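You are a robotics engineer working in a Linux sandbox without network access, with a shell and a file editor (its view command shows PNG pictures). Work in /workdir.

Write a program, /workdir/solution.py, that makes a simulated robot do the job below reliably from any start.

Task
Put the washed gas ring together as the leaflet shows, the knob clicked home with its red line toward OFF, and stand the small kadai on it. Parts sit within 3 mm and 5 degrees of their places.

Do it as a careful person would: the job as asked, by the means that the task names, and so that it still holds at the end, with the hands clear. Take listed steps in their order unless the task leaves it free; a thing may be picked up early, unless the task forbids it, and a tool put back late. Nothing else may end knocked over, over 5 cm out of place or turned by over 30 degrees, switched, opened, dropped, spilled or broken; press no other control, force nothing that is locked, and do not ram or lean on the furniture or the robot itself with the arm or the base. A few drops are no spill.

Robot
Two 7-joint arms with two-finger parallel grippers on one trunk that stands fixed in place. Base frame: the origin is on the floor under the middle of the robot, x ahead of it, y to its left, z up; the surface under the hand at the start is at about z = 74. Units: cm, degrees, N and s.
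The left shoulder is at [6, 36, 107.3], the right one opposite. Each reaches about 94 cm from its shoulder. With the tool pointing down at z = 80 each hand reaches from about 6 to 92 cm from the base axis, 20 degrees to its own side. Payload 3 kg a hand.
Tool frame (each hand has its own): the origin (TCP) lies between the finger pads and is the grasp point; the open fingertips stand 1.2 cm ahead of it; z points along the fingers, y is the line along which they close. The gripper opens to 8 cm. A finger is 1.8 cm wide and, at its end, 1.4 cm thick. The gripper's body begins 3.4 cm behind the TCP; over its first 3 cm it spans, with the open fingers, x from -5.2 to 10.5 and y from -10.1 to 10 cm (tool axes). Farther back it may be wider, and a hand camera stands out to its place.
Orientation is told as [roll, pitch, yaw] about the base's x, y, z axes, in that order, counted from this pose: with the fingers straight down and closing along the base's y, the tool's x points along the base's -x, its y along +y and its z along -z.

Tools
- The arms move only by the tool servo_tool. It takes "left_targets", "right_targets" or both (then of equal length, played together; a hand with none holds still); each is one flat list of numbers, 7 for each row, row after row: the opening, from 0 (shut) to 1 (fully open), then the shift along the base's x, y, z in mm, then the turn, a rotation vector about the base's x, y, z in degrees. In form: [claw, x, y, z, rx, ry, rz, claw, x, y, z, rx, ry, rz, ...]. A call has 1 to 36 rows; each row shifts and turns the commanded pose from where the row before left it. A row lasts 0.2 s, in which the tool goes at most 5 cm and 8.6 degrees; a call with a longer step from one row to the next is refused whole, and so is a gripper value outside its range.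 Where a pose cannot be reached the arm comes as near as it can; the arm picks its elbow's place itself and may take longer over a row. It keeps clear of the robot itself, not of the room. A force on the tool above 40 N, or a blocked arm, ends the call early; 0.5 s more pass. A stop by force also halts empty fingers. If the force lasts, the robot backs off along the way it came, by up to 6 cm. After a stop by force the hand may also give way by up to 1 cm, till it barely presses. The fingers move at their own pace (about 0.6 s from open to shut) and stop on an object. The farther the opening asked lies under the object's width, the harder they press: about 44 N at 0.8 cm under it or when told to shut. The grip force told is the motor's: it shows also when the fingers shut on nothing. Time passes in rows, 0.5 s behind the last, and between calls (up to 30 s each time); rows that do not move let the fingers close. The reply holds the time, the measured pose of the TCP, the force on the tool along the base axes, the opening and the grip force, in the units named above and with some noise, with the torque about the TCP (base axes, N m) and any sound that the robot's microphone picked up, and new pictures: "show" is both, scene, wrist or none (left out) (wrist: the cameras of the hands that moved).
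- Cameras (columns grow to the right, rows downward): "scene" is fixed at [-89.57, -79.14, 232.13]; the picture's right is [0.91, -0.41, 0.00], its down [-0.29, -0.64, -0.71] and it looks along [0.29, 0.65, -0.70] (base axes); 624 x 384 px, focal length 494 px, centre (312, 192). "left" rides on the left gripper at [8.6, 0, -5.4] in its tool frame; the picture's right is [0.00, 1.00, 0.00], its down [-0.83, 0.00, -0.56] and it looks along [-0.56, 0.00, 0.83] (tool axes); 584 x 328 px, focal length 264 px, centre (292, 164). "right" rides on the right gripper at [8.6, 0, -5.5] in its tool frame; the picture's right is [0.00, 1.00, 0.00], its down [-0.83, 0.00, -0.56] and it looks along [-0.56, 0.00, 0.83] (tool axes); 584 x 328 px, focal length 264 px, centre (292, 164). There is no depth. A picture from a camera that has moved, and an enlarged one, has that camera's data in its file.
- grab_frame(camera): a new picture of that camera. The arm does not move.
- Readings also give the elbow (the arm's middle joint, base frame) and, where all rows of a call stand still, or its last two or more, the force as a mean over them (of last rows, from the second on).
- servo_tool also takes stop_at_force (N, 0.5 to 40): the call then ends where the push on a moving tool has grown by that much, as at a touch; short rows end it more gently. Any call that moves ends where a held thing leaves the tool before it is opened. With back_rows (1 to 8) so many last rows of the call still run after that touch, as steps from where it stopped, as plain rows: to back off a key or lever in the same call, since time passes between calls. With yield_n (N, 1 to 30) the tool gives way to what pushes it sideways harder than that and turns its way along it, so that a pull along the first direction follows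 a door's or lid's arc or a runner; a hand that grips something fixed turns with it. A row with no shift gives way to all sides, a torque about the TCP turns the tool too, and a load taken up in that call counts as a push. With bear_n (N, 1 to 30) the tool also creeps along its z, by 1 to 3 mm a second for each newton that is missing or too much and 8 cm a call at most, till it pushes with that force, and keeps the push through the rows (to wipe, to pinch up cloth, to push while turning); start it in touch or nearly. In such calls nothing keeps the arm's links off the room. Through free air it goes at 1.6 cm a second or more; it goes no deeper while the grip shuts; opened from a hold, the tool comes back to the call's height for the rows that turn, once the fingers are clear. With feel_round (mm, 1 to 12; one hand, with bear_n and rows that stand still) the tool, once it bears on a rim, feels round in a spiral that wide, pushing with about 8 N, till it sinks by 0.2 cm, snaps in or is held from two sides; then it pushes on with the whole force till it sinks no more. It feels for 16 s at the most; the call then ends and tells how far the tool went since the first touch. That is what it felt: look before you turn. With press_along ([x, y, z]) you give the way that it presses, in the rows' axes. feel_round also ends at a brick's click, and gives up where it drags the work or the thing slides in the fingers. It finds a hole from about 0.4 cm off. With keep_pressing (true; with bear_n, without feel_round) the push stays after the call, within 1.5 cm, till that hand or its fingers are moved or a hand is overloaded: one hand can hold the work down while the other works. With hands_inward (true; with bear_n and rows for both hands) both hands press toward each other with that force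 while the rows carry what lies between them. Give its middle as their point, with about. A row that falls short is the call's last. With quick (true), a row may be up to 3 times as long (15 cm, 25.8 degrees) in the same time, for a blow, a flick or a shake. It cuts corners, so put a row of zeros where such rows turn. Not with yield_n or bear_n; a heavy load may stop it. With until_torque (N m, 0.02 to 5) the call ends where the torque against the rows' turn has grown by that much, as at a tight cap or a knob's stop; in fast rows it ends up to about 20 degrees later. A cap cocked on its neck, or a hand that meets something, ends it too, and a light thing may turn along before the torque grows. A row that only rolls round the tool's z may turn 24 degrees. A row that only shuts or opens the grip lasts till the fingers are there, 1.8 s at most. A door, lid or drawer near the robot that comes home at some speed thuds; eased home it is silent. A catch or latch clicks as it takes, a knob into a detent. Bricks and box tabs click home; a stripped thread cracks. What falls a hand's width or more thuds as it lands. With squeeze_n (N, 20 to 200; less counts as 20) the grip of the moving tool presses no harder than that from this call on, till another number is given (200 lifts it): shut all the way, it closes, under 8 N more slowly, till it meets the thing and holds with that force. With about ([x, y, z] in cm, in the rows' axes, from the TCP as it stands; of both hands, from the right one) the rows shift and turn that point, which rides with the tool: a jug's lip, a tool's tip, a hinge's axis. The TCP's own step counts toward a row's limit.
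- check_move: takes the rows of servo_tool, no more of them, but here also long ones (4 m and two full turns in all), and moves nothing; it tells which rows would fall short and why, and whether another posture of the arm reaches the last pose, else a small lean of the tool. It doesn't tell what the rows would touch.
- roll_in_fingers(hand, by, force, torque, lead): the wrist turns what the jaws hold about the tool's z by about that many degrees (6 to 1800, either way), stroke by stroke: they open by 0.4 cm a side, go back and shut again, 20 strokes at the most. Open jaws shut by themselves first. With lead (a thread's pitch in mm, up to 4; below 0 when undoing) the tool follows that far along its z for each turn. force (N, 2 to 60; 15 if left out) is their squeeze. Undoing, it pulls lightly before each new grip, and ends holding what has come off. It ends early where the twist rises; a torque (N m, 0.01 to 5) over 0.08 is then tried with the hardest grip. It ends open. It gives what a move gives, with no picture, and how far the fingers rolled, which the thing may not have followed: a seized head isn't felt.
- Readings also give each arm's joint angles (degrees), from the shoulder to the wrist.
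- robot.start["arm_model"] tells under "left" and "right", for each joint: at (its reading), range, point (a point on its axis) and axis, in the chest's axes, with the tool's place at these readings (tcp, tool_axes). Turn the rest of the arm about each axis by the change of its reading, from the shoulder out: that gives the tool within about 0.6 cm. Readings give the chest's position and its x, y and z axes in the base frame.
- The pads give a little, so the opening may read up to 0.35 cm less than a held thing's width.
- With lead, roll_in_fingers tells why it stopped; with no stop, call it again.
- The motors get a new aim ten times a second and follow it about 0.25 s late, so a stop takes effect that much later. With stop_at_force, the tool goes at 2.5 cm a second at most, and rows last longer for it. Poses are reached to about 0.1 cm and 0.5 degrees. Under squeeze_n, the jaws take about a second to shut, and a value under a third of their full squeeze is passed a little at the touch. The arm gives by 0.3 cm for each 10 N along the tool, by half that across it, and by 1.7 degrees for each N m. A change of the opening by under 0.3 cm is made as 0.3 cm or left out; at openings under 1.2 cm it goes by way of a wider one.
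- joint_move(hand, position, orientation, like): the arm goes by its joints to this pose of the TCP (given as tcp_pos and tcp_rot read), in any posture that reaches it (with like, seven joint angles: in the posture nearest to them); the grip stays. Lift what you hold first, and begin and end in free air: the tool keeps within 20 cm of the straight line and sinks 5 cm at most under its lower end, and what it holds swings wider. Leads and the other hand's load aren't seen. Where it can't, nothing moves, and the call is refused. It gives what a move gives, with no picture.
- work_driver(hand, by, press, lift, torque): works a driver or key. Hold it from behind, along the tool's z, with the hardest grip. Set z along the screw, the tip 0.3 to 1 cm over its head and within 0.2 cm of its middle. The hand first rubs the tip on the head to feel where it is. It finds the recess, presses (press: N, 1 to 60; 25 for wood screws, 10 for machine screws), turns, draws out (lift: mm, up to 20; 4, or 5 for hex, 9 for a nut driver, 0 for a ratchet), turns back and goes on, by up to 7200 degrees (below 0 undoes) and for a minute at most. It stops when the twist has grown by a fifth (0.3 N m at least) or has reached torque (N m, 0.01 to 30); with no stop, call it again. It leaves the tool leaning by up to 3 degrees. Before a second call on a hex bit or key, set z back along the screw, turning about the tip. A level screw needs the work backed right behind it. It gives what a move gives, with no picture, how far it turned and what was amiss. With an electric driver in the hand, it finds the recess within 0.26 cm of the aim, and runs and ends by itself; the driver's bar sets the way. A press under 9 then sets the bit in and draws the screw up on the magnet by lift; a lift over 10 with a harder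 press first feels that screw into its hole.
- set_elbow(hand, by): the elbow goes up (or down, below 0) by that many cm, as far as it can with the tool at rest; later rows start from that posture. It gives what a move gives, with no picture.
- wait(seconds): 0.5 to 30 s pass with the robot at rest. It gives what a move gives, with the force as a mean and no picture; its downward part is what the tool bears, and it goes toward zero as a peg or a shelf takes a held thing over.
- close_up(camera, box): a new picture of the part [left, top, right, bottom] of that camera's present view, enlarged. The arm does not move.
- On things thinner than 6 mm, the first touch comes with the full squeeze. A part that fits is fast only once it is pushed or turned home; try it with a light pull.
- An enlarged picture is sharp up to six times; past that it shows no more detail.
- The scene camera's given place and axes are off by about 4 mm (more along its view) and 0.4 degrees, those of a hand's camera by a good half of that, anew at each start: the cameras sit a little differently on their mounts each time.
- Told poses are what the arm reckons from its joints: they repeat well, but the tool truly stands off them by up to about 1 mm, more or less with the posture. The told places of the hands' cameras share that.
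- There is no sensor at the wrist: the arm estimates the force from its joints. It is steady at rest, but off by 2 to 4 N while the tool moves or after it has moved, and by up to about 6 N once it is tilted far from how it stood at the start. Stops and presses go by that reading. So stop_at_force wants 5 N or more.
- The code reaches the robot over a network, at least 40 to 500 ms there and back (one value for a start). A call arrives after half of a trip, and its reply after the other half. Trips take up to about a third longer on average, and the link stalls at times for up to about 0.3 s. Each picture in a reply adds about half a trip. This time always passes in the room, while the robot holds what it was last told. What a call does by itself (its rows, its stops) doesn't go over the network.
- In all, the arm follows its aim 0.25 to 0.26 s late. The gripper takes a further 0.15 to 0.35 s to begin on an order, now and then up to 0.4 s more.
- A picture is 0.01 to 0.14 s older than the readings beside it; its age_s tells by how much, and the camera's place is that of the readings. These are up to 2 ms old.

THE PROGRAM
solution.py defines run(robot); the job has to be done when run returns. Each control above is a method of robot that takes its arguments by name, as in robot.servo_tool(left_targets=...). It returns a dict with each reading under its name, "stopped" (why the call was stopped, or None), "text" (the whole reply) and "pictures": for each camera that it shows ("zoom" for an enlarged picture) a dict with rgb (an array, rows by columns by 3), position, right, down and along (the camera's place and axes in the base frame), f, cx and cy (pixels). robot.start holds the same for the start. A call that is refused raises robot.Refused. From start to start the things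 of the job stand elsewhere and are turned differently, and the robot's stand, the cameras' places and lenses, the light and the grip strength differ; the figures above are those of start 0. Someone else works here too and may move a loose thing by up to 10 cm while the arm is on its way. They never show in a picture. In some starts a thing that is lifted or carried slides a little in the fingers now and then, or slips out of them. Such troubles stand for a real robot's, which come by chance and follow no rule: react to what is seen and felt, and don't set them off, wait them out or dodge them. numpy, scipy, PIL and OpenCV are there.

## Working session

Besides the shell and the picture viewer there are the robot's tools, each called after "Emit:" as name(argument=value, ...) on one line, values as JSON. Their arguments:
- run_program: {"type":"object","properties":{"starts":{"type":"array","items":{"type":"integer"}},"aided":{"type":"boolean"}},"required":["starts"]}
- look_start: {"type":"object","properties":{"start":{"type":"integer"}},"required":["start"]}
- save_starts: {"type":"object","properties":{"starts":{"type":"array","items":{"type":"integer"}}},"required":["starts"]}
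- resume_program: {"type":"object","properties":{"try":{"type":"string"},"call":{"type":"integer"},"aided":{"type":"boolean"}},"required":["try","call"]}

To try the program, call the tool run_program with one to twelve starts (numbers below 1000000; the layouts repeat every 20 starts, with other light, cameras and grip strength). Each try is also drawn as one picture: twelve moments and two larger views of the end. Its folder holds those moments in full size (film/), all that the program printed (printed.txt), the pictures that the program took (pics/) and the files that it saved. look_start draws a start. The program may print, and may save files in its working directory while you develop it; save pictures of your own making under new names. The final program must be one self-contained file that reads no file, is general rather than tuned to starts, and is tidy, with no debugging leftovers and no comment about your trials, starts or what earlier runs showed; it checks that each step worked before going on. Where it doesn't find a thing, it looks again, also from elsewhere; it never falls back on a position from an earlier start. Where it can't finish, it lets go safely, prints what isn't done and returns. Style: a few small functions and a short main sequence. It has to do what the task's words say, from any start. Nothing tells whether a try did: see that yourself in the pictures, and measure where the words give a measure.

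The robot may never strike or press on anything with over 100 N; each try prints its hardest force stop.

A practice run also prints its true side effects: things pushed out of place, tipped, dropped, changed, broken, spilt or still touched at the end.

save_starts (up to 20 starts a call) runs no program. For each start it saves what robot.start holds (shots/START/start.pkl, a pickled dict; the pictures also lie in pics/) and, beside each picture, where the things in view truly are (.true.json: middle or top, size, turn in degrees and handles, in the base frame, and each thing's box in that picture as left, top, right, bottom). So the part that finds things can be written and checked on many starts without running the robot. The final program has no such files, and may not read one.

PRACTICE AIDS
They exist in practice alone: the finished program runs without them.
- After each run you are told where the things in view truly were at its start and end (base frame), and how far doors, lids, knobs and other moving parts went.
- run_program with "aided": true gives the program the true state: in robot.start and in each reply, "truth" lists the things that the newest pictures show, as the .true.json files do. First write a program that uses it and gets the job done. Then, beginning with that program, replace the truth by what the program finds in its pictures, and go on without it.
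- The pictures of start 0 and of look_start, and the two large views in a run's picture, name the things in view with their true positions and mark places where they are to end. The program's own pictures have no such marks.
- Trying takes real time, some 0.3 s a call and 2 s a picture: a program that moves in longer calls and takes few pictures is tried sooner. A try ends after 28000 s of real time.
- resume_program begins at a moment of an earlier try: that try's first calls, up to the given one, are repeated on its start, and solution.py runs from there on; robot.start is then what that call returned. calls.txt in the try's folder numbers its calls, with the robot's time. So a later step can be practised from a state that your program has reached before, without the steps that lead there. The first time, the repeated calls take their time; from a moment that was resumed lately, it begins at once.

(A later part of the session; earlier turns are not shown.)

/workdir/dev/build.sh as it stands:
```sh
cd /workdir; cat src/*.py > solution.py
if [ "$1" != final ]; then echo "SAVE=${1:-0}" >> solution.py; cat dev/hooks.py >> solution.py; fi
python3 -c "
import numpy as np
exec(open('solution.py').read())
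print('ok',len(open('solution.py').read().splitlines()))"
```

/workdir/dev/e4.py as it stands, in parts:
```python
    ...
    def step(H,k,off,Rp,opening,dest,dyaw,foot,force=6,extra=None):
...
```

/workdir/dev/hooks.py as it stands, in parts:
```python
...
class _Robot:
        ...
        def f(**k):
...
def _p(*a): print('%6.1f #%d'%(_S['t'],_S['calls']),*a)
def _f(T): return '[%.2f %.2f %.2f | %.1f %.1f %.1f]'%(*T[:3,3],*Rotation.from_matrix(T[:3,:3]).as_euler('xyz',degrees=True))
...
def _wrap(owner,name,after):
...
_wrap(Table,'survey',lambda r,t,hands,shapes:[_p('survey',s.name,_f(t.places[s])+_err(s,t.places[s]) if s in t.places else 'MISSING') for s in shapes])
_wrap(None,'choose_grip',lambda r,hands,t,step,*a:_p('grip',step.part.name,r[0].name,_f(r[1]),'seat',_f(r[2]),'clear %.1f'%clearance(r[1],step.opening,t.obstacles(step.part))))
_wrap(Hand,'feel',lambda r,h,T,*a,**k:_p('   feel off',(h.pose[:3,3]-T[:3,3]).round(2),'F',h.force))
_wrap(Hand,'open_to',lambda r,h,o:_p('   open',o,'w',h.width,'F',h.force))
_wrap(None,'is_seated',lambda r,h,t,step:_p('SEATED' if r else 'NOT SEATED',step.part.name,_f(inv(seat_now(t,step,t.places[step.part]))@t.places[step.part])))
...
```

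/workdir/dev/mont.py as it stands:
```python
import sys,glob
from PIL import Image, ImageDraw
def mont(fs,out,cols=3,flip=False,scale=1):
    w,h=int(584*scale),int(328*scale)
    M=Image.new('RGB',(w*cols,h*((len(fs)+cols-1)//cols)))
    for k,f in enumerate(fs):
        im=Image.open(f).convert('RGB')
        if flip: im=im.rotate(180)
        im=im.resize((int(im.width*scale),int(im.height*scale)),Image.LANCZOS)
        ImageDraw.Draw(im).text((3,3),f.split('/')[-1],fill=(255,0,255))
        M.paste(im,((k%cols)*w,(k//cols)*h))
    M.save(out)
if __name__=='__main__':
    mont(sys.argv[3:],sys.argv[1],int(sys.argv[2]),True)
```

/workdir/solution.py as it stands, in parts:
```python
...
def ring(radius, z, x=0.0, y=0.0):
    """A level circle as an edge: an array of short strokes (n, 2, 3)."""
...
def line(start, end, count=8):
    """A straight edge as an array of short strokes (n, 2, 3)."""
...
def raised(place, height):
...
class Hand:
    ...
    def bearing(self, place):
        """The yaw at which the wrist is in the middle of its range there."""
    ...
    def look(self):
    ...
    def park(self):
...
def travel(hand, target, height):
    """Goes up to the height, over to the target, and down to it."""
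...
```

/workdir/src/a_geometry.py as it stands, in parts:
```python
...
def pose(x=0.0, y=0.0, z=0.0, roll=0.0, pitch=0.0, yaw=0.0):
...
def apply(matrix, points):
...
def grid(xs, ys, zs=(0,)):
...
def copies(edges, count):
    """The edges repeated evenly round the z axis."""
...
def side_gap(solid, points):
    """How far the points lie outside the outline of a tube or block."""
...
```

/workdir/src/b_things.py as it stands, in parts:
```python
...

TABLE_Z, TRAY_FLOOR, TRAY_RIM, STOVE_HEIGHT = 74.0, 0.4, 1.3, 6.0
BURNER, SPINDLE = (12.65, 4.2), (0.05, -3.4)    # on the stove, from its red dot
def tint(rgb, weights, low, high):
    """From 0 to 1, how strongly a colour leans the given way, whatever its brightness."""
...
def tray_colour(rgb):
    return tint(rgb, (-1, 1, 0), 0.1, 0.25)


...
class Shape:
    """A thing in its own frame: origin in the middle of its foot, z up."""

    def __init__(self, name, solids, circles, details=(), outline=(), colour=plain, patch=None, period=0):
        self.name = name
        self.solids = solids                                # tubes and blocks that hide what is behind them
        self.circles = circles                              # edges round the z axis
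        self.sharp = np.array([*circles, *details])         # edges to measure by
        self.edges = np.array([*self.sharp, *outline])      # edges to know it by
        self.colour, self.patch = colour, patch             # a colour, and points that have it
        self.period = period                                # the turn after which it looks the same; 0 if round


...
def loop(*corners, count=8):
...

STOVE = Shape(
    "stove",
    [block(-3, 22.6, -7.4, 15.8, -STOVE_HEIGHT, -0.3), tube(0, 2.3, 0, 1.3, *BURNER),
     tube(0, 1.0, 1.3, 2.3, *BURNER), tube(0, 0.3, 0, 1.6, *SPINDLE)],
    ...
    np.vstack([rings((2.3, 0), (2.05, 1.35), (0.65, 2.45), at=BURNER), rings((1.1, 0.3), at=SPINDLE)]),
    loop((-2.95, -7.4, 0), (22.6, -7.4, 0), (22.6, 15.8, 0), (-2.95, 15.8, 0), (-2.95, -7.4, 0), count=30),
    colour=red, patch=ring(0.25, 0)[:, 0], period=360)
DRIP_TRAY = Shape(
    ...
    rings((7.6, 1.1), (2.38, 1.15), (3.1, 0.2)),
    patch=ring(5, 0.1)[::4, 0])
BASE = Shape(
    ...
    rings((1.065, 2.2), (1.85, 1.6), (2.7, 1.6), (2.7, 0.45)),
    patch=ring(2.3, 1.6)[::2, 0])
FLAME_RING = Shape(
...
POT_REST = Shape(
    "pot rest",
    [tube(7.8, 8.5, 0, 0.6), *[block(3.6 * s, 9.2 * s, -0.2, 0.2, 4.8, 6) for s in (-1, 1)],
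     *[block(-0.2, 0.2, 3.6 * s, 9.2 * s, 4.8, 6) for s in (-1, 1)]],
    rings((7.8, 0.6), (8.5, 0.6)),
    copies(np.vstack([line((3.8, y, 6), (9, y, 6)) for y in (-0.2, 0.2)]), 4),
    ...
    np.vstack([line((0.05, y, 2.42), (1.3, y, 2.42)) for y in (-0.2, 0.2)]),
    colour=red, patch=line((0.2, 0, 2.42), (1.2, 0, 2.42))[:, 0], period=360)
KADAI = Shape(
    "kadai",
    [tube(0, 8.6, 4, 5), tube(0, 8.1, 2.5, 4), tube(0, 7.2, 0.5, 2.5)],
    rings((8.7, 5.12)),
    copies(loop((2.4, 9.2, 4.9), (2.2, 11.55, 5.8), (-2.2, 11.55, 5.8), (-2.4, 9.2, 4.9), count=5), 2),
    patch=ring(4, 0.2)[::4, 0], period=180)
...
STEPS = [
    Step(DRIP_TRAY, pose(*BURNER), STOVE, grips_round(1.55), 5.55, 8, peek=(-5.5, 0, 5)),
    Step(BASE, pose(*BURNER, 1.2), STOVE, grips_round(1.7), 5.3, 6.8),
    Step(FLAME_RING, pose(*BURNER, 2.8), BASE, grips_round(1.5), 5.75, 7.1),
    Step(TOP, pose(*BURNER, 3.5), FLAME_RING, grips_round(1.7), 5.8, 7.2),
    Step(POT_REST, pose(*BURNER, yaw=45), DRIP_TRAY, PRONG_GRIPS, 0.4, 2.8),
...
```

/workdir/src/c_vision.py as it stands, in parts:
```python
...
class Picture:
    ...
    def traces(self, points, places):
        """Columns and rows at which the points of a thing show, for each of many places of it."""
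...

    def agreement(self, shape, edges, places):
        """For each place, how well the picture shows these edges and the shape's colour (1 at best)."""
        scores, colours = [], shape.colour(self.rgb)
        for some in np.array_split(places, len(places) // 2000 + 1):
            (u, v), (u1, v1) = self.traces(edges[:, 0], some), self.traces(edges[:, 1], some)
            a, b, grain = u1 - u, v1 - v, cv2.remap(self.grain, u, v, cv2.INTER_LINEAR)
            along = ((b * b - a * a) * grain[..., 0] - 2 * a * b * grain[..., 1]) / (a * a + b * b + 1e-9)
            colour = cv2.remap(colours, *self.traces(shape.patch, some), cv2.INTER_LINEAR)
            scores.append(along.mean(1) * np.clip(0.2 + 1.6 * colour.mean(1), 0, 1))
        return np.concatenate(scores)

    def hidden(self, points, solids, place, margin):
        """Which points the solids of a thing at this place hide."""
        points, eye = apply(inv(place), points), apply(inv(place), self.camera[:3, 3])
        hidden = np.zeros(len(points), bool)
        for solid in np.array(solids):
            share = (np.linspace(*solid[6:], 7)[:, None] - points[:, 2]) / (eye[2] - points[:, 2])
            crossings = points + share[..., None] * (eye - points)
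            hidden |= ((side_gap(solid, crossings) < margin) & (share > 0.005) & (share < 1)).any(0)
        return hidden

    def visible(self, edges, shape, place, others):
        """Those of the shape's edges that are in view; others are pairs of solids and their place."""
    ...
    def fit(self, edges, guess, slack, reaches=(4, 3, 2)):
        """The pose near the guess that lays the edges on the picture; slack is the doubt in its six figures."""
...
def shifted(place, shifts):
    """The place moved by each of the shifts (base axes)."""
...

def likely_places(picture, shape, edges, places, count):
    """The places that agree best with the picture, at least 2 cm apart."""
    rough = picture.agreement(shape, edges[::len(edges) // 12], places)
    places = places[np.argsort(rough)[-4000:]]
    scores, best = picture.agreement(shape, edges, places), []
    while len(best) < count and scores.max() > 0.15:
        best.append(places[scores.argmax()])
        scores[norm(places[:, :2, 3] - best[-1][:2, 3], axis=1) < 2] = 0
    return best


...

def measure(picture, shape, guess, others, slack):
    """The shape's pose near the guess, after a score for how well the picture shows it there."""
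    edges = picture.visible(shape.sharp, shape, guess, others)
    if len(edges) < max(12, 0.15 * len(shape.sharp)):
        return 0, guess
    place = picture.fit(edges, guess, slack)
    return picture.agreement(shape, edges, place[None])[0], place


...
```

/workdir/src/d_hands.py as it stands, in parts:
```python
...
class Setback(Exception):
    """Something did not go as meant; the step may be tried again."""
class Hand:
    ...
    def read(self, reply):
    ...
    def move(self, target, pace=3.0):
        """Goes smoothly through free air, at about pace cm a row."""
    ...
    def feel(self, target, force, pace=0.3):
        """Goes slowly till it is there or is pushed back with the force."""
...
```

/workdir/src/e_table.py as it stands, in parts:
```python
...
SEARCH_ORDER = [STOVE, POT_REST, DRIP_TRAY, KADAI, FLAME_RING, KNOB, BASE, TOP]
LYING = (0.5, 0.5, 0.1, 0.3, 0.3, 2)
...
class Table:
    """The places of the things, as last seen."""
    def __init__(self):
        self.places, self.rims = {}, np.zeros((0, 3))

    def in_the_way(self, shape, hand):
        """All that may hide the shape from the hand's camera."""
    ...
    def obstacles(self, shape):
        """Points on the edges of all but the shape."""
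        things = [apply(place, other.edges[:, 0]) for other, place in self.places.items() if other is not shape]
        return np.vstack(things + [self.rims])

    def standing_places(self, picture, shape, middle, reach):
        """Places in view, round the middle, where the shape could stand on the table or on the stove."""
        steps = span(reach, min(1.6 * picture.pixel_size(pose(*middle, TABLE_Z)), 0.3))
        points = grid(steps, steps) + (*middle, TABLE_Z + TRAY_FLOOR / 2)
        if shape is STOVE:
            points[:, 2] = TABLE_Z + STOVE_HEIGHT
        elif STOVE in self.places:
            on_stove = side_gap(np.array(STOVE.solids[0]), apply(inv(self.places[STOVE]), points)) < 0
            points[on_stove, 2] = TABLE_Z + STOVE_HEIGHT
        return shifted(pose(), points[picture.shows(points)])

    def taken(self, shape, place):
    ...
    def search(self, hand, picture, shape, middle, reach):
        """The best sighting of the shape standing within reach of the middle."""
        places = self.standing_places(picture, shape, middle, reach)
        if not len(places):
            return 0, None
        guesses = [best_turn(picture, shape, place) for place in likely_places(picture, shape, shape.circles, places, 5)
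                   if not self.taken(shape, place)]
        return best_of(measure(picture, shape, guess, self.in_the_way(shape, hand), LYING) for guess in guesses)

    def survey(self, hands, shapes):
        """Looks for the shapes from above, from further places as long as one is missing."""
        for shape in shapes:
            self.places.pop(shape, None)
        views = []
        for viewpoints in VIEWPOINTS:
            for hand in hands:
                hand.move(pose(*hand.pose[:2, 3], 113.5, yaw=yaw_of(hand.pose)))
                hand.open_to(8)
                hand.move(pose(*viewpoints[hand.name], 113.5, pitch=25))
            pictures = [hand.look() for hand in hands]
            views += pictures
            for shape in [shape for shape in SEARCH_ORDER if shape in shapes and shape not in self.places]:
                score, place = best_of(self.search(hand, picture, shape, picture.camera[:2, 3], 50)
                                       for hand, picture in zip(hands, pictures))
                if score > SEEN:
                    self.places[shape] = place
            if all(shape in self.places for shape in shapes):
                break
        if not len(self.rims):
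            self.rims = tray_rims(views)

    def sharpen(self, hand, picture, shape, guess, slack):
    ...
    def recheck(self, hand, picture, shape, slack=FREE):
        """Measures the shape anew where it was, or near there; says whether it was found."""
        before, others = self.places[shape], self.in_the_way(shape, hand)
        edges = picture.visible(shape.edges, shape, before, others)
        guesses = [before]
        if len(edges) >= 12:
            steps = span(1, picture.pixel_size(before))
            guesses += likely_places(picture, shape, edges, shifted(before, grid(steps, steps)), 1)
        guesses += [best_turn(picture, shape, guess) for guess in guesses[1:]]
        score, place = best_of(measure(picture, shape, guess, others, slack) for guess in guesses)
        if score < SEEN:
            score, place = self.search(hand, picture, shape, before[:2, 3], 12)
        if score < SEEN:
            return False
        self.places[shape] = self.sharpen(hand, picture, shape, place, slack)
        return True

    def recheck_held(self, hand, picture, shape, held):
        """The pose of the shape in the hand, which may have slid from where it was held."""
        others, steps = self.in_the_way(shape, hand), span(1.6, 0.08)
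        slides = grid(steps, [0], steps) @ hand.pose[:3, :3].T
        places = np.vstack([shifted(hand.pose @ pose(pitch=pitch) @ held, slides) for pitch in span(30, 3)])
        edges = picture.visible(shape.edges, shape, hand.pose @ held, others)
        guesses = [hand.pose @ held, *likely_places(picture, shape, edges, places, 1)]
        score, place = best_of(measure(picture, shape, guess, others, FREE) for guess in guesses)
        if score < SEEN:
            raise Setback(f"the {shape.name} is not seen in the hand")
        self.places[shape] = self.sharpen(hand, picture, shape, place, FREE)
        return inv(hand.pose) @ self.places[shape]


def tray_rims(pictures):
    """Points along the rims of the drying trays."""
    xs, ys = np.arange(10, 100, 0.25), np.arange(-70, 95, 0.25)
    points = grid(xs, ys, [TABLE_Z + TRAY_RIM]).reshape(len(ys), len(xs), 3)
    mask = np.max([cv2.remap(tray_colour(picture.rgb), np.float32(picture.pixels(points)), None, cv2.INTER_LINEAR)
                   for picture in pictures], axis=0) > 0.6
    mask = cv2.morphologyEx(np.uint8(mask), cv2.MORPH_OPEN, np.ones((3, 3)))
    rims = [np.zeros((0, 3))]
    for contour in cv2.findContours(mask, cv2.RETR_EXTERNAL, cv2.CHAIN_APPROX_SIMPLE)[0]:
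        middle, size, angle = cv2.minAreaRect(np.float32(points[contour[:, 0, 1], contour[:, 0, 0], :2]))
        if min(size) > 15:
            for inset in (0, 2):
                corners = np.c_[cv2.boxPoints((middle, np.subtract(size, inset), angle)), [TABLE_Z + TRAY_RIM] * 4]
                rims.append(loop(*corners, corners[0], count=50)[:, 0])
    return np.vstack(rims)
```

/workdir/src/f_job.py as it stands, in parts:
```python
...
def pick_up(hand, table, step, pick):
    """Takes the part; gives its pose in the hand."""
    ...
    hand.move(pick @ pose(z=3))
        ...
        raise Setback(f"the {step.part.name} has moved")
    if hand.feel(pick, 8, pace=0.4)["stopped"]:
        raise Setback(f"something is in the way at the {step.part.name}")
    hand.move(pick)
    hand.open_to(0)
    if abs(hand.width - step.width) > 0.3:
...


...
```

View /workdir/pics/a.png

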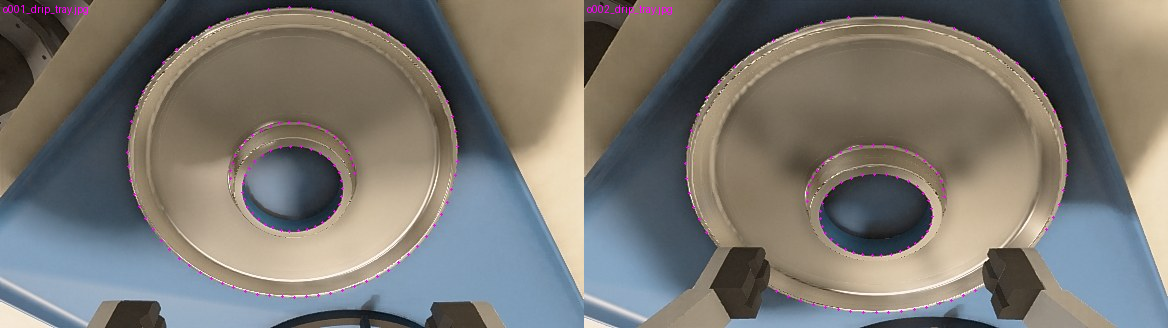

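```bash
cd /workdir; python3 - <<'E'
s=open('src/e_table.py').read()
s=s.replace("self.places, self.rims = {}, np.zeros((0, 3))","self.places, self.trays = {}, []")
s=s.replace('''        things = [apply(place, other.edges[:, 0]) for other, place in self.places.items() if other is not shape]
        return np.vstack(things + [self.rims])
''','''        things = [apply(place, other.edges[:, 0]) for other, place in self.places.items() if other is not shape]
        rims = [apply(place, rectangle(x - inset, y - inset, TRAY_RIM)[:, 0])
                for place, x, y in self.trays for inset in (0, 1)]
        return np.vstack(things + rims)

    def level(self, points):
        """The height of what a thing would stand on at these points."""
        level = np.full(len(points), TABLE_Z)
        for place, x, y in self.trays:
            level[(abs(apply(inv(place), points)[:, :2]) < (x, y)).all(1)] = TABLE_Z + TRAY_FLOOR
        if STOVE in self.places:
            level[side_gap(np.array(STOVE.solids[0]), apply(inv(self.places[STOVE]), points)) < 0] = PLATE_Z
        return level
''')
a=s.index('        points = grid(steps, steps) + (*middle'); b=s.index('        return shifted(pose(), points[picture')
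s=s[:a]+'''        points = grid(steps, steps) + (*middle, 0)
        points[:, 2] = PLATE_Z if shape is STOVE else self.level(points)
'''+s[b:]
s=s.replace('''            views += pictures
''','''            views += pictures
            if len(self.trays) < 2:
                self.trays = find_trays(views)
''').replace('''        if not len(self.rims):
            self.rims = tray_rims(views)
''','')
s=s.replace('''def tray_rims(pictures):
    """Points along the rims of the drying trays."""''','''def find_trays(pictures):
    """The drying trays: the pose of each, half its length and half its width."""''')
a=s.index('    rims = [np.zeros((0, 3))]')
s=s[:a]+'''    boxes = [cv2.minAreaRect(np.float32(points[contour[:, 0, 1], contour[:, 0, 0], :2]))
             for contour in cv2.findContours(mask, cv2.RETR_EXTERNAL, cv2.CHAIN_APPROX_SIMPLE)[0]]
    return [(pose(*middle, TABLE_Z, yaw=angle), size[0] / 2, size[1] / 2) for middle, size, angle in boxes if min(size) > 15]
'''
open('src/e_table.py','w').write(s)
s=open('src/b_things.py').read()
s=s.replace("TABLE_Z, TRAY_FLOOR, TRAY_RIM, STOVE_HEIGHT = 74.0, 0.4, 1.3, 6.0","TABLE_Z, PLATE_Z = 74.0, 80.0\nTRAY_FLOOR, TRAY_RIM = 0.4, 1.3                 # over the table").replace("-STOVE_HEIGHT","TABLE_Z - PLATE_Z")
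s=s.replace("loop((-2.95, -7.4, 0), (22.6, -7.4, 0), (22.6, 15.8, 0), (-2.95, 15.8, 0), (-2.95, -7.4, 0), count=30)","rectangle(12.8, 11.6, 0) + (9.85, 4.2, 0)")
s=s.replace('''STOVE = Shape(''','''def rectangle(x, y, z):
    return copies(loop((x, -y, z), (x, y, z), (-x, y, z), count=36), 2)


STOVE = Shape(''')
open('src/b_things.py','w').write(s)
s=open('src/f_job.py').read()
s=s.replace("TABLE_Z + STOVE_HEIGHT","PLATE_Z")
s=s.replace('''    if hand.feel(pick, 8, pace=0.4)["stopped"]:
        raise Setback(f"something is in the way at the {step.part.name}")
    hand.move(pick)
''','''    touched = hand.feel(pick, 8, pace=0.4)["stopped"]
    if hand.pose[2, 3] > pick[2, 3] + 0.4:
        raise Setback(f"something is in the way at the {step.part.name}")
    hand.move(hand.pose @ pose(z=0.2) if touched else pick)
''')
open('src/f_job.py','w').write(s)
s=open('dev/hooks.py').read()
s=s.replace("_wrap(None,'choose_grip'","_wrap(Table,'search',lambda r,t,h,p,s,m,reach:_p('      search',h.name,s.name,'%.2f'%r[0],r[1] is not None and _f(r[1])))\n_wrap(None,'find_trays',lambda r,v:_p('trays',[(_f(a),round(x*2,1),round(y*2,1)) for a,x,y in r]))\n_wrap(None,'choose_grip'")
s=s.replace("_p('   open',o,'w',h.width,'F',h.force)","o<8 and _p('   open',o,'w',h.width,'F',h.force)")
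open('dev/hooks.py','w').write(s)
E
sh dev/build.sh 1
cat > dev/ov.py <<'E'
import sys,glob; sys.path.insert(0,'dev')
from mont import mont
d=sys.argv[1]; fs=sorted(glob.glob(f'runs/{d}/o*.jpg'))
if len(sys.argv)>2:
    want=[]
    for a in sys.argv[2:]:
        if a[0].isdigit():
            x=[int(v) for v in a.split('-')]; want+=[f for f in fs if x[0]<=int(f.split('/')[-1][1:4])<=x[-1]]
        else: want+=[f for f in fs if a in f]
    fs=want
mont(fs,'pics/a.png',3 if len(fs)>4 else 2)
E
```

```text
ok 835
```

Emit:
run_program(starts=[1], aided=true)

```text
start 1: the program ran to its end; ended at 68 s after 52 calls; force stops 1, the hardest at 40 N; side effects: gr drip is still touched; picture: runs/011_start1/film.png
truly, at the start (base frame, cm): single gas ring middle [52.9, 17.3, 78.2], turned 92.0 degrees; round drip tray middle [35.8, 53.9, 75.0], turned -91.0 degrees; grey burner base middle [40.6, -2.6, 75.5], turned 111.0 degrees; brass flame ring middle [34.9, -10.8, 75.0], turned -88.0 degrees; black burner top middle [42.1, -16.6, 75.1], turned -88.0 degrees; four prong pot rest middle [52.5, 44.9, 77.4], turned -91.0 degrees; small aluminium kadai middle [55.9, -9.6, 77.5], turned -90.0 degrees; black gas ring knob middle [37.2, -25.2, 75.6], turned -12.0 degrees; gas ring leaflet middle [78.0, 18.0, 87.3], turned -90.0 degrees; teal drying tray middle [47.5, -13.2, 74.6], turned -88.0 degrees; blue drying tray middle [45.0, 48.6, 74.6], turned -91.0 degrees; yellow napkin middle [66.1, -41.0, 74.6], its own corners [[58.6, -40.8, 74.1], [48.4, -50.4, 74.2], [67.1, -34.8, 74.2], [85.5, -34.3, 74.9]], 54% lying open
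truly, at the end (base frame, cm): single gas ring middle [52.9, 17.3, 78.2], turned 92.0 degrees; round drip tray middle [45.1, 19.7, 85.7], turned -88.0 degrees; grey burner base middle [40.6, -2.6, 75.5], turned 111.0 degrees; brass flame ring middle [34.9, -10.8, 75.0], turned -88.0 degrees; black burner top middle [42.1, -16.6, 75.1], turned -88.0 degrees; four prong pot rest middle [52.5, 44.9, 77.4], turned -91.0 degrees; small aluminium kadai middle [55.9, -9.6, 77.5], turned -90.0 degrees; black gas ring knob middle [37.2, -25.2, 75.6], turned -12.0 degrees; blue drying tray middle [45.0, 48.6, 74.6], turned -91.0 degrees; gas ring leaflet middle [78.0, 18.0, 87.3], turned -90.0 degrees; teal drying tray middle [47.5, -13.2, 74.6], turned -88.0 degrees
.86 | 0.0 0.1 30.3] w 5.51
  67.5 #52    see o005 drip tray score 0.63 vis 0.62 [45.21 19.59 85.02 | -0.1 -0.5 2.6] zoomshift [ 0.    0.   -0.01]  err [ 0.11 -0.11 -0.08] yaw 0.0 truetilt 0
  67.5 #52    held [0.14 0.00 -1.83 | -0.5 -0.7 30.3] was [0.14 0.01 -1.82 | -0.4 -0.3 30.3] w 5.51
  67.5 #52       search left stove 0.00 False
  67.5 #52    NOT FOUND stove 0.00 o006
  67.5 #52 SETBACK the stove is not where it was
Traceback (most recent call last):
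  File "solution.py", line 832, in run
    try: _run(_Robot(robot))
         ~~~~^^^^^^^^^^^^^^^
  File "solution.py", line 760, in run
    fit_part(hands, table, step)
    ~~~~~~~~^^^^^^^^^^^^^^^^^^^^
  File "solution.py", line 746, in fit_part
    target, held = line_up(hand, table, step, seat, held)
                   ~~~~~~~^^^^^^^^^^^^^^^^^^^^^^^^^^^^^^^
  File "solution.py", line 701, in line_up
    raise Setback(f"the {step.mate.name} is not where it was")
<run_path>.Setback: the stove is not where it was
  67.5 #52 END cpu 5
```

```bash
cd /workdir; cat runs/011_start1/printed.txt | cut -c1-190
```

```text
   8.6 #8 trays [('[47.36 -12.92 74.00 | 0.0 0.0 2.1]', 35.8, 28.2)]
   8.6 #8       search left stove 0.76 [62.44 21.92 79.97 | 0.0 0.0 -177.3]
   8.6 #8       search right stove 0.66 [62.44 21.68 79.98 | 0.0 -0.0 -177.8]
   8.6 #8       search left pot rest 0.67 [52.52 44.90 74.00 | -0.0 -0.0 44.3]
   8.6 #8       search right pot rest 0.37 [58.22 -9.70 74.44 | -0.0 0.1 45.3]
   8.6 #8       search left drip tray 0.82 [35.71 54.02 73.99 | -0.0 -0.0 -0.0]
   8.6 #8       search right drip tray 0.38 [58.28 -9.98 74.41 | -0.0 -0.0 0.0]
   8.6 #8       search left kadai 0.59 [55.10 -5.45 74.38 | -0.1 0.0 2.7]
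   8.6 #8       search right kadai 0.69 [55.81 -9.60 74.30 | -0.0 0.1 1.4]
   8.6 #8       search left flame ring 0.56 [40.40 -3.64 74.41 | -0.0 0.0 0.0]
   8.6 #8       search right flame ring 0.93 [34.83 -10.82 74.39 | 0.0 -0.0 -0.0]
   8.6 #8       search left knob 0.13 [80.60 30.95 74.00 | -0.0 -0.0 24.4]
   8.6 #8       search right knob 0.23 [82.52 7.33 74.00 | -0.0 -0.0 9.5]
   8.6 #8       search left burner base 0.77 [40.56 -2.53 74.41 | -0.0 0.0 0.0]
   8.6 #8       search right burner base 0.83 [40.54 -2.62 74.39 | 0.0 0.0 -0.0]
   8.6 #8       search left burner top 0.45 [38.63 50.03 73.99 | -0.0 -0.0 -0.0]
   8.6 #8       search right burner top 0.80 [42.04 -16.57 74.39 | 0.0 0.0 -0.0]
  22.0 #16 trays [('[45.54 48.20 74.00 | 0.0 0.0 89.4]', 28.3, 34.4), ('[47.46 -12.91 74.00 | 0.0 0.0 2.1]', 35.9, 28.2)]
  22.0 #16       search left knob 0.12 [86.83 -12.20 73.99 | -0.0 0.0 -3.6]
  22.0 #16       search right knob 0.15 [88.71 8.90 74.00 | 0.0 0.0 -7.3]
  35.0 #24       search left knob 0.67 [37.22 -25.03 74.40 | -0.0 -0.0 163.5]
  35.0 #24       search right knob 0.15 [36.86 -25.04 74.39 | 0.0 0.0 -23.0]
  35.0 #24 survey stove [62.44 21.92 79.97 | 0.0 0.0 -177.3] err [-0.11  0.08 -0.03] yaw 0.7 truetilt 0
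  35.0 #24 survey pot rest [52.52 44.90 74.00 | -0.0 -0.0 44.3] err [ 0.02  0.   -0.4 ] yaw 0.3 truetilt 0
  35.0 #24 survey drip tray [35.71 54.02 73.99 | -0.0 -0.0 -0.0] err [-0.09  0.12 -0.41] yaw 0.0 truetilt 0
  35.0 #24 survey kadai [55.81 -9.60 74.30 | -0.0 0.1 1.4] err [-0.09  0.   -0.1 ] yaw 1.4 truetilt 0
  35.0 #24 survey flame ring [34.83 -10.82 74.39 | 0.0 -0.0 -0.0] err [-0.07 -0.02 -0.01] yaw 0.0 truetilt 0
  35.0 #24 survey knob [37.22 -25.03 74.40 | -0.0 -0.0 163.5] err [ 0.02  0.17 -0.  ] yaw -4.5 truetilt 0
  35.0 #24 survey burner base [40.54 -2.62 74.39 | 0.0 0.0 -0.0] err [-0.06 -0.02 -0.01] yaw 0.0 truetilt 0
  35.0 #24 survey burner top [42.04 -16.57 74.39 | 0.0 0.0 -0.0] err [-0.06  0.03 -0.01] yaw 0.0 truetilt 0
  35.0 #25 grip drip tray left [35.71 54.02 75.54 | 0.0 0.0 -40.0] seat [50.00 17.13 79.96 | -0.0 -0.0 2.7] clear 1.3
  45.6 #31    see o001 drip tray score 0.80 vis 0.84 [35.91 53.86 74.17 | 0.4 1.1 -0.0] zoomshift [ 0.01 -0.    0.02]  err [ 0.11 -0.04 -0.23] yaw 0.0 truetilt 0
  45.6 #32 grip drip tray left [35.91 53.86 75.72 | 0.0 0.0 -30.0] seat [50.00 17.13 79.96 | -0.0 -0.0 2.7] clear 1.3
  52.5 #39    see o002 drip tray score 0.80 vis 0.84 [35.92 53.87 74.18 | 0.5 1.1 -0.0] zoomshift [ 0.01 -0.01  0.02]  err [ 0.12 -0.03 -0.22] yaw 0.0 truetilt 0
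  54.2 #42    see o003 drip tray score 0.83 vis 0.76 [35.98 53.85 74.23 | 0.1 0.1 -0.0] zoomshift [ 0.01 -0.01  0.02]  err [ 0.18 -0.05 -0.17] yaw 0.0 truetilt 0
  56.9 #43    ! servo_tool stopped in row 8 (left hand): the force on the tool passed its limit at 40 N (the readings are from after the stop); the commanded pose is now the measured one Non
  56.9 #43    feel off [-0.03  0.07  0.2 ] F [-1.1 -1.3  2.8]
  60.0 #45    open 0 w 5.51 F [ 0.  -0.9 -0.2]
  62.0 #48    see o004 drip tray score 0.82 vis 0.62 [35.99 53.86 76.35 | -0.3 -0.3 -0.0] zoomshift [ 0. -0. -0.]  err [ 0.09 -0.04 -0.15] yaw 0.0 truetilt 0
  62.0 #48    held [0.14 0.01 -1.82 | -0.4 -0.3 30.3] was [0.16 -0.04 -1.86 | 0.0 0.1 30.3] w 5.51
  67.5 #52    see o005 drip tray score 0.63 vis 0.62 [45.21 19.59 85.02 | -0.1 -0.5 2.6] zoomshift [ 0.    0.   -0.01]  err [ 0.11 -0.11 -0.08] yaw 0.0 truetilt 0
  67.5 #52    held [0.14 0.00 -1.83 | -0.5 -0.7 30.3] was [0.14 0.01 -1.82 | -0.4 -0.3 30.3] w 5.51
  67.5 #52       search left stove 0.00 False
  67.5 #52    NOT FOUND stove 0.00 o006
  67.5 #52 SETBACK the stove is not where it was
Traceback (most recent call last):
  File "solution.py", line 832, in run
    try: _run(_Robot(robot))
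         ~~~~^^^^^^^^^^^^^^^
  File "solution.py", line 760, in run
    fit_part(hands, table, step)
    ~~~~~~~~^^^^^^^^^^^^^^^^^^^^
  File "solution.py", line 746, in fit_part
    target, held = line_up(hand, table, step, seat, held)
                   ~~~~~~~^^^^^^^^^^^^^^^^^^^^^^^^^^^^^^^
  File "solution.py", line 701, in line_up
    raise Setback(f"the {step.mate.name} is not where it was")
<run_path>.Setback: the stove is not where it was
  67.5 #52 END cpu 5
                                                                                                                                                                                              
```

```bash
cd /workdir; python3 dev/ov.py 011_start1 3-6
```

```text
(no output)
```

View /workdir/pics/a.png

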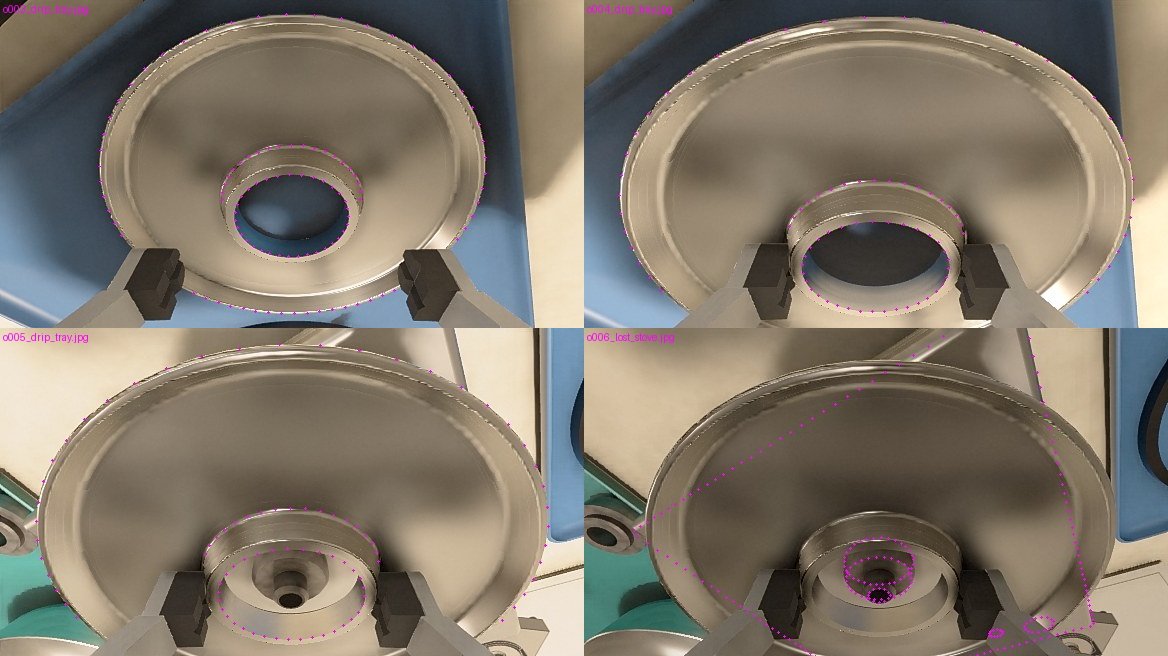

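```bash
cd /workdir; python3 - <<'E'
s=open('src/b_things.py').read()
s=s.replace("tint(rgb, (-1, 1, 0), 0.1, 0.25)","tint(rgb, (-1, 0.5, 0.5), 0.06, 0.2)")
s=s.replace("colour=plain, patch=None, period=0):","colour=plain, patch=None, share=0.5, period=0):")
s=s.replace("        self.colour, self.patch = colour, patch             # a colour, and points that have it\n","        self.patch, self.colour, self.share = patch, colour, share      # points, a share of which have the colour\n")
s=s.replace("colour=red, patch=line((0.2, 0, 2.42), (1.2, 0, 2.42))[:, 0], period=360","colour=red, patch=copies(ring(0.8, 2.42)[:1], 24), share=0.06, period=360")
s=s.replace("[:, 0], period",", period").replace("[::4, 0]","[::4]").replace("[::2, 0]","[::2]")
open('src/b_things.py','w').write(s)
s=open('src/c_vision.py').read()
a=s.index('    def agreement('); b=s.index('    def hidden(')
s=s[:a]+'''    def agreement(self, shape, edges, places, by_colour=True):
        """For each place, how well the picture shows these edges and the shape's colour (1 at best)."""
        scores, colours = [], shape.colour(self.rgb) / shape.share
        for some in np.array_split(places, len(places) // 2000 + 1):
            (u, v), (u1, v1) = self.traces(edges[:, 0], some), self.traces(edges[:, 1], some)
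            a, b, grain = u1 - u, v1 - v, cv2.remap(self.grain, u, v, cv2.INTER_LINEAR)
            along = ((b * b - a * a) * grain[..., 0] - 2 * a * b * grain[..., 1]) / (a * a + b * b + 1e-9)
            colour = cv2.remap(colours, *self.traces(shape.patch[:, 0], some), cv2.INTER_LINEAR).mean(1)
            scores.append(along.mean(1) * (0.2 + 0.8 * np.minimum(colour, 1) if by_colour else 1))
        return np.concatenate(scores)

'''+s[b:]
s=s.replace('''def likely_places(picture, shape, edges, places, count):''','''def likely_places(picture, shape, edges, places, count, by_colour=True):''')
s=s.replace("edges[::len(edges) // 12], places)","edges[::max(1, len(edges) // 12)], places, by_colour)").replace("scores, best = picture.agreement(shape, edges, places), []","scores, best = picture.agreement(shape, edges, places, by_colour), []")
s=s.replace('''    if len(edges) < max(12, 0.15 * len(shape.sharp)):
        return 0, guess
    place = picture.fit(edges, guess, slack)
    return picture.agreement(shape, edges, place[None])[0], place''','''    if len(edges) < least * len(shape.sharp):
        return 0, guess
    place = picture.fit(edges, guess, slack)
    by_colour = len(picture.visible(shape.patch, shape, place, others)) > 0.7 * len(shape.patch)
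    return picture.agreement(shape, edges, place[None], by_colour)[0], place''').replace("def measure(picture, shape, guess, others, slack):","def measure(picture, shape, guess, others, slack, least=0.15):")
open('src/c_vision.py','w').write(s)
s=open('src/e_table.py').read()
s=s.replace("grid(steps, steps)), 1)","grid(steps, steps)), 1, False)").replace("edges, places, 1)]","edges, places, 1, False)]")
s=s.replace("self.in_the_way(shape, hand), LYING) for guess","self.in_the_way(shape, hand), LYING, 0.55) for guess")
open('src/e_table.py','w').write(s)
E
cat > dev/e7.py <<'E'

def _run(robot):
    hands, table = [Hand(robot, "left"), Hand(robot, "right")], Table()
    table.survey(hands, SEARCH_ORDER)
    for step in [None]+STEPS:
        sh=step.part if step else STOVE
        hand=hands[0] if table.places[sh][1,3]>15 or sh is STOVE else hands[1]
        for o in hands:
            if o is not hand: o.park()
        P=table.places[sh].copy()
        for at in ([(*BURNER,2),(0,-2,1)] if sh is STOVE else [(0,0,{POT_REST:4,KADAI:4}.get(sh,1.5))]):
            c=apply(P,at)
            for yaw in (-75,0,75):
                for h,back in (((7,0),(13,4),(4,0)) if sh not in (POT_REST,KADAI) else ((7,3),(14,3),(5,0))):
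                    T=pose(*c,yaw=yaw+hand.bearing(P)+45*hand.side)@pose(-back,0,h)
                    if hand.pose[2,3]>100: travel(hand,T,95)
                    else: hand.move(T)
                    table.places[sh]=P; table.recheck(hand,hand.look(),sh)
        table.places[sh]=P; hand.move(raised(hand.pose,104-hand.pose[2,3]))
E
sh dev/build.sh 1; cat dev/e7.py >> solution.py
```

```text
ok 836
```

Emit:
run_program(starts=[1,0,5,9], aided=true)

```text
start 1: the program ran to its end; ended at 320 s after 283 calls; force stops 0; side effects: none; picture: runs/012_start1/film.png
truly, at the start (base frame, cm): single gas ring middle [52.9, 17.3, 78.2], turned 92.0 degrees; round drip tray middle [35.8, 53.9, 75.0], turned -91.0 degrees; grey burner base middle [40.6, -2.6, 75.5], turned 111.0 degrees; brass flame ring middle [34.9, -10.8, 75.0], turned -88.0 degrees; black burner top middle [42.1, -16.6, 75.1], turned -88.0 degrees; four prong pot rest middle [52.5, 44.9, 77.4], turned -91.0 degrees; small aluminium kadai middle [55.9, -9.6, 77.5], turned -90.0 degrees; black gas ring knob middle [37.2, -25.2, 75.6], turned -12.0 degrees; gas ring leaflet middle [78.0, 18.0, 87.3], turned -90.0 degrees; teal drying tray middle [47.5, -13.2, 74.6], turned -88.0 degrees; blue drying tray middle [45.0, 48.6, 74.6], turned -91.0 degrees; yellow napkin middle [66.1, -41.0, 74.6], its own corners [[58.6, -40.8, 74.1], [48.4, -50.4, 74.2], [67.1, -34.8, 74.2], [85.5, -34.3, 74.9]], 54% lying open
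truly, at the end (base frame, cm): single gas ring middle [52.9, 17.3, 78.2], turned 92.0 degrees; round drip tray middle [35.8, 53.9, 75.0], turned -91.0 degrees; grey burner base middle [40.6, -2.6, 75.5], turned 111.0 degrees; brass flame ring middle [34.9, -10.8, 75.0], turned -88.0 degrees; black burner top middle [42.1, -16.6, 75.1], turned -88.0 degrees; four prong pot rest middle [52.5, 44.9, 77.4], turned -91.0 degrees; small aluminium kadai middle [55.9, -9.6, 77.5], turned -90.0 degrees; black gas ring knob middle [37.2, -25.2, 75.6], turned -12.0 degrees; teal drying tray middle [47.5, -13.2, 74.6], turned -88.0 degrees; blue drying tray middle [45.0, 48.6, 74.6], turned -91.0 degrees; gas ring leaflet middle [78.0, 18.0, 87.3], turned -90.0 degrees; yellow napkin middle [66.1, -41.0, 74.6], its own corners [[58.6, -40.8, 74.1], [48.4, -50.4, 74.2], [67.1, -34.8, 74.2], [85.5, -34.3, 74.9]], 54% lying open
uetilt 0
 304.8 #267    see o076 kadai score 0.76 vis 0.77 [55.87 -9.60 74.33 | 0.0 -0.3 -179.0] zoomshift [0.   0.01 0.  ]  err [-0.03 -0.   -0.07] yaw 1.0 truetilt 0
 306.7 #270    see o077 kadai score 0.73 vis 1.00 [55.78 -9.60 74.31 | 0.1 -0.6 -179.1] zoomshift [-0.01 -0.    0.02]  err [-0.12  0.   -0.09] yaw 0.9 truetilt 0
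 308.9 #273    see o078 kadai score 0.82 vis 0.64 [55.85 -9.62 74.33 | 0.1 -0.3 -179.5] zoomshift [ 0.   -0.01 -0.  ]  err [-0.05 -0.02 -0.07] yaw 0.5 truetilt 0
 313.0 #276    see o079 kadai score 0.78 vis 0.77 [55.81 -9.50 74.36 | -0.4 -0.1 178.9] zoomshift [-0.   -0.01  0.01]  err [-0.09  0.1  -0.04] yaw -1.1 truetilt 0
 315.0 #279    see o080 kadai score 0.81 vis 0.91 [55.80 -9.55 74.31 | 0.1 0.1 178.9] zoomshift [0.01 0.02 0.01]  err [-0.1   0.05 -0.09] yaw -1.1 truetilt 0
 317.2 #282    see o081 kadai score 0.85 vis 0.55 [55.83 -9.54 74.35 | -0.4 -0.1 179.5] zoomshift [ 0.01 -0.01  0.  ]  err [-0.07  0.06 -0.05] yaw -0.5 truetilt 0
 319.9 #283 END cpu 13

start 0: the program ran to its end; ended at 291 s after 231 calls; force stops 0; side effects: none; picture: runs/012_start0/film.png
truly, at the start (base frame, cm): single gas ring middle [50.4, 29.3, 78.2], turned -90.0 degrees; round drip tray middle [37.3, 66.0, 75.0], turned -90.0 degrees; grey burner base middle [41.3, 7.5, 75.5], turned -90.0 degrees; brass flame ring middle [34.3, 1.5, 75.0], turned -90.0 degrees; black burner top middle [41.4, -4.5, 75.1], turned -90.0 degrees; four prong pot rest middle [54.1, 57.2, 77.4], turned -90.0 degrees; small aluminium kadai middle [54.9, -1.2, 77.5], turned -90.0 degrees; teal drying tray middle [46.9, -1.3, 74.6], turned -90.0 degrees; yellow napkin middle [66.1, -30.9, 74.6], its own corners [[58.7, -30.8, 74.1], [48.4, -40.4, 74.2], [67.1, -24.7, 74.2], [85.5, -24.3, 74.9]], 54% lying open
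truly, at the end (base frame, cm): single gas ring middle [50.4, 29.3, 78.2], turned -90.0 degrees; round drip tray middle [37.3, 66.0, 75.0], turned -90.0 degrees; grey burner base middle [41.3, 7.5, 75.5], turned -90.0 degrees; brass flame ring middle [34.3, 1.5, 75.0], turned -90.0 degrees; black burner top middle [41.4, -4.5, 75.1], turned -90.0 degrees; four prong pot rest middle [54.1, 57.2, 77.4], turned -90.0 degrees; small aluminium kadai middle [55.4, -0.9, 77.5], turned -91.0 degrees; black gas ring knob middle [30.5, -18.4, 75.2], turned -154.0 degrees; teal drying tray middle [46.9, -1.3, 74.6], turned -90.0 degrees; blue drying tray middle [46.5, 60.8, 74.6], turned -90.0 degrees; yellow napkin middle [66.1, -30.9, 74.6], its own corners [[58.7, -30.8, 74.1], [48.4, -40.4, 74.2], [67.1, -24.7, 74.2], [85.5, -24.3, 74.9]], 54% lying open
w 0.2 truetilt 0
 271.1 #220    see o063 pot rest score 0.77 vis 0.81 [53.96 56.95 74.53 | -0.0 -0.4 45.3] zoomshift [ 0.  0. -0.]  err [-0.14 -0.25  0.13] yaw 0.3 truetilt 0
 286.3 #227    see o064 knob score 0.83 vis 0.75 [30.54 -18.41 73.83 | 1.5 1.1 24.7] zoomshift [-0.05  0.04  0.04]  err [ 0.04 -0.01 -0.17] yaw -1.3 truetilt 0
 288.6 #230    see o065 knob score 0.77 vis 0.76 [30.52 -18.44 73.79 | 1.2 0.0 26.6] zoomshift [ 0.01  0.01 -0.05]  err [ 0.02 -0.04 -0.21] yaw 0.6 truetilt 0
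 290.9 #231 SETBACK the right hand did not arrive: out of reach
Traceback (most recent call last):
  File "solution.py", line 833, in run
    try: _run(_Robot(robot))
         ~~~~^^^^^^^^^^^^^^^
  File "solution.py", line 853, in _run
    else: hand.move(T)
          ~~~~~~~~~^^^
  File "solution.py", line 438, in move
    raise Setback(f"the {self.name} hand did not arrive: {reply['stopped'] or 'out of reach'}")
<run_path>.Setback: the right hand did not arrive: out of reach
 290.9 #231 END cpu 11

start 5: the program ran to its end; ended at 369 s after 283 calls; force stops 0; side effects: none; picture: runs/012_start5/film.png
truly, at the start (base frame, cm): single gas ring middle [42.9, 28.3, 78.2], turned -88.0 degrees; round drip tray middle [38.8, 68.0, 75.0], turned -91.0 degrees; grey burner base middle [41.9, 4.0, 75.5], turned 89.0 degrees; brass flame ring middle [33.8, 7.3, 75.0], turned 9.0 degrees; black burner top middle [40.8, -4.5, 75.1], turned -91.0 degrees; four prong pot rest middle [55.6, 59.0, 77.4], turned -91.0 degrees; small aluminium kadai middle [54.4, -1.6, 77.5], turned -91.0 degrees; black gas ring knob middle [39.8, -13.0, 75.6], turned -154.0 degrees; teal drying tray middle [46.4, -1.4, 74.6], turned -91.0 degrees; gas ring leaflet middle [78.0, 28.0, 87.3], turned -90.0 degrees; blue drying tray middle [48.0, 62.7, 74.6], turned -91.0 degrees
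truly, at the end (base frame, cm): single gas ring middle [42.9, 28.3, 78.2], turned -88.0 degrees; round drip tray middle [38.8, 68.0, 75.0], turned -91.0 degrees; grey burner base middle [41.9, 4.0, 75.5], turned 89.0 degrees; brass flame ring middle [33.8, 7.3, 75.0], turned 9.0 degrees; black burner top middle [40.8, -4.6, 75.1], turned -91.0 degrees; four prong pot rest middle [55.6, 59.0, 77.4], turned -91.0 degrees; small aluminium kadai middle [54.7, -1.5, 77.5], turned -94.0 degrees; black gas ring knob middle [39.8, -13.0, 75.6], turned -154.0 degrees; teal drying tray middle [46.4, -1.4, 74.6], turned -91.0 degrees; blue drying tray middle [48.0, 62.7, 74.6], turned -91.0 degrees; gas ring leaflet middle [78.0, 28.0, 87.3], turned -90.0 degrees
2.0 truetilt 0
 350.6 #267    see o076 kadai score 0.78 vis 0.80 [54.67 -1.52 74.32 | -0.0 0.5 -3.1] zoomshift [0.01 0.   0.01]  err [-0.03 -0.02 -0.08] yaw 0.9 truetilt 0
 353.1 #270    see o077 kadai score 0.75 vis 1.00 [54.61 -1.53 74.38 | 0.1 0.6 -2.8] zoomshift [-0.03 -0.01  0.03]  err [-0.09 -0.03 -0.02] yaw 1.2 truetilt 0
 355.8 #273    see o078 kadai score 0.78 vis 0.63 [54.72 -1.51 74.35 | -0.1 -0.4 177.9] zoomshift [ 0.01  0.   -0.  ]  err [ 0.02 -0.01 -0.05] yaw 1.9 truetilt 0
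 360.4 #276    see o079 kadai score 0.72 vis 0.84 [54.65 -1.47 74.37 | 0.3 0.3 -5.7] zoomshift [-0.01  0.   -0.  ]  err [-0.05  0.03 -0.03] yaw -1.7 truetilt 0
 362.9 #279    see o080 kadai score 0.77 vis 0.94 [54.65 -1.55 74.44 | -0.1 0.1 -4.7] zoomshift [-0.01  0.01 -0.01]  err [-0.05 -0.05  0.04] yaw -0.7 truetilt 0
 365.6 #282    see o081 kadai score 0.81 vis 0.57 [54.69 -1.48 74.37 | -0.3 -0.4 176.9] zoomshift [ 0.   -0.   -0.01]  err [-0.01  0.02 -0.03] yaw 0.9 truetilt 0
 368.9 #283 END cpu 13

start 9: the program ran to its end; ended at 401 s after 283 calls; force stops 0; side effects: none; picture: runs/012_start9/film.png
truly, at the start (base frame, cm): single gas ring middle [57.3, 18.4, 78.2], turned -176.0 degrees; round drip tray middle [42.9, 58.6, 75.0], turned -97.0 degrees; grey burner base middle [46.5, -3.2, 75.5], turned -90.0 degrees; brass flame ring middle [38.5, -7.9, 75.0], turned -170.0 degrees; black burner top middle [46.5, -15.2, 75.1], turned -90.0 degrees; four prong pot rest middle [58.5, 47.9, 77.4], turned -97.0 degrees; small aluminium kadai middle [60.0, -12.0, 77.5], turned -90.0 degrees; black gas ring knob middle [37.0, -20.6, 75.6], turned -50.0 degrees; teal drying tray middle [52.0, -12.0, 74.6], turned -90.0 degrees; gas ring leaflet middle [81.2, 9.3, 87.3], turned -90.0 degrees; yellow napkin middle [71.1, -40.9, 74.6], its own corners [[63.7, -40.8, 74.1], [53.4, -50.4, 74.2], [72.1, -34.7, 74.2], [90.5, -34.3, 74.9]], 54% lying open; blue drying tray middle [51.4, 52.4, 74.6], turned -97.0 degrees
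truly, at the end (base frame, cm): single gas ring middle [57.3, 18.4, 78.2], turned -176.0 degrees; round drip tray middle [42.9, 58.6, 75.0], turned -97.0 degrees; grey burner base middle [46.5, -3.2, 75.5], turned -90.0 degrees; brass flame ring middle [38.5, -7.9, 75.0], turned -170.0 degrees; black burner top middle [46.5, -15.2, 75.1], turned -90.0 degrees; four prong pot rest middle [58.5, 47.9, 77.4], turned -97.0 degrees; small aluminium kadai middle [60.9, -11.5, 77.5], turned -91.0 degrees; black gas ring knob middle [37.0, -20.6, 75.6], turned -50.0 degrees; teal drying tray middle [52.0, -12.0, 74.6], turned -90.0 degrees; gas ring leaflet middle [81.2, 9.3, 87.3], turned -90.0 degrees; blue drying tray middle [51.4, 52.4, 74.6], turned -97.0 degrees; yellow napkin middle [71.1, -40.9, 74.6], its own corners [[63.7, -40.8, 74.1], [53.4, -50.4, 74.2], [72.1, -34.7, 74.2], [90.5, -34.3, 74.9]], 54% lying open
t 0
 380.7 #267    see o076 kadai score 0.73 vis 0.73 [61.06 -11.24 74.54 | 0.6 -0.6 -0.8] zoomshift [ 0.01  0.01 -0.01]  err [0.16 0.26 0.14] yaw 0.2 truetilt 0
 383.5 #270    see o077 kadai score 0.73 vis 1.00 [60.86 -11.41 74.72 | -0.4 -0.7 178.5] zoomshift [-0.02 -0.01  0.06]  err [-0.04  0.09  0.32] yaw -0.5 truetilt 0
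 386.5 #273    see o078 kadai score 0.67 vis 0.74 [61.11 -11.51 74.49 | -1.2 0.2 179.6] zoomshift [-0.03  0.02  0.03]  err [ 0.21 -0.01  0.09] yaw 0.6 truetilt 0
 391.7 #276    see o079 kadai score 0.72 vis 0.77 [60.84 -11.23 74.65 | -0.7 -0.9 178.6] zoomshift [ 0.01 -0.04 -0.  ]  err [-0.06  0.27  0.25] yaw -0.4 truetilt 0
 394.5 #279    see o080 kadai score 0.76 vis 0.94 [60.70 -11.34 74.60 | 0.5 1.1 -2.3] zoomshift [-0.01  0.01  0.03]  err [-0.2   0.16  0.2 ] yaw -1.3 truetilt 0
 397.6 #282    see o081 kadai score 0.67 vis 0.60 [60.60 -11.19 74.51 | -1.3 1.1 177.5] zoomshift [ 0.01 -0.02 -0.01]  err [-0.3   0.31  0.11] yaw -1.5 truetilt 0
 401.2 #283 END cpu 13
```

```bash
cd /workdir; python3 dev/ov.py 012_start1 1 3 10 28 30 37 39 46 48 55 56 64 66 73 74
```

```text
(no output)
```

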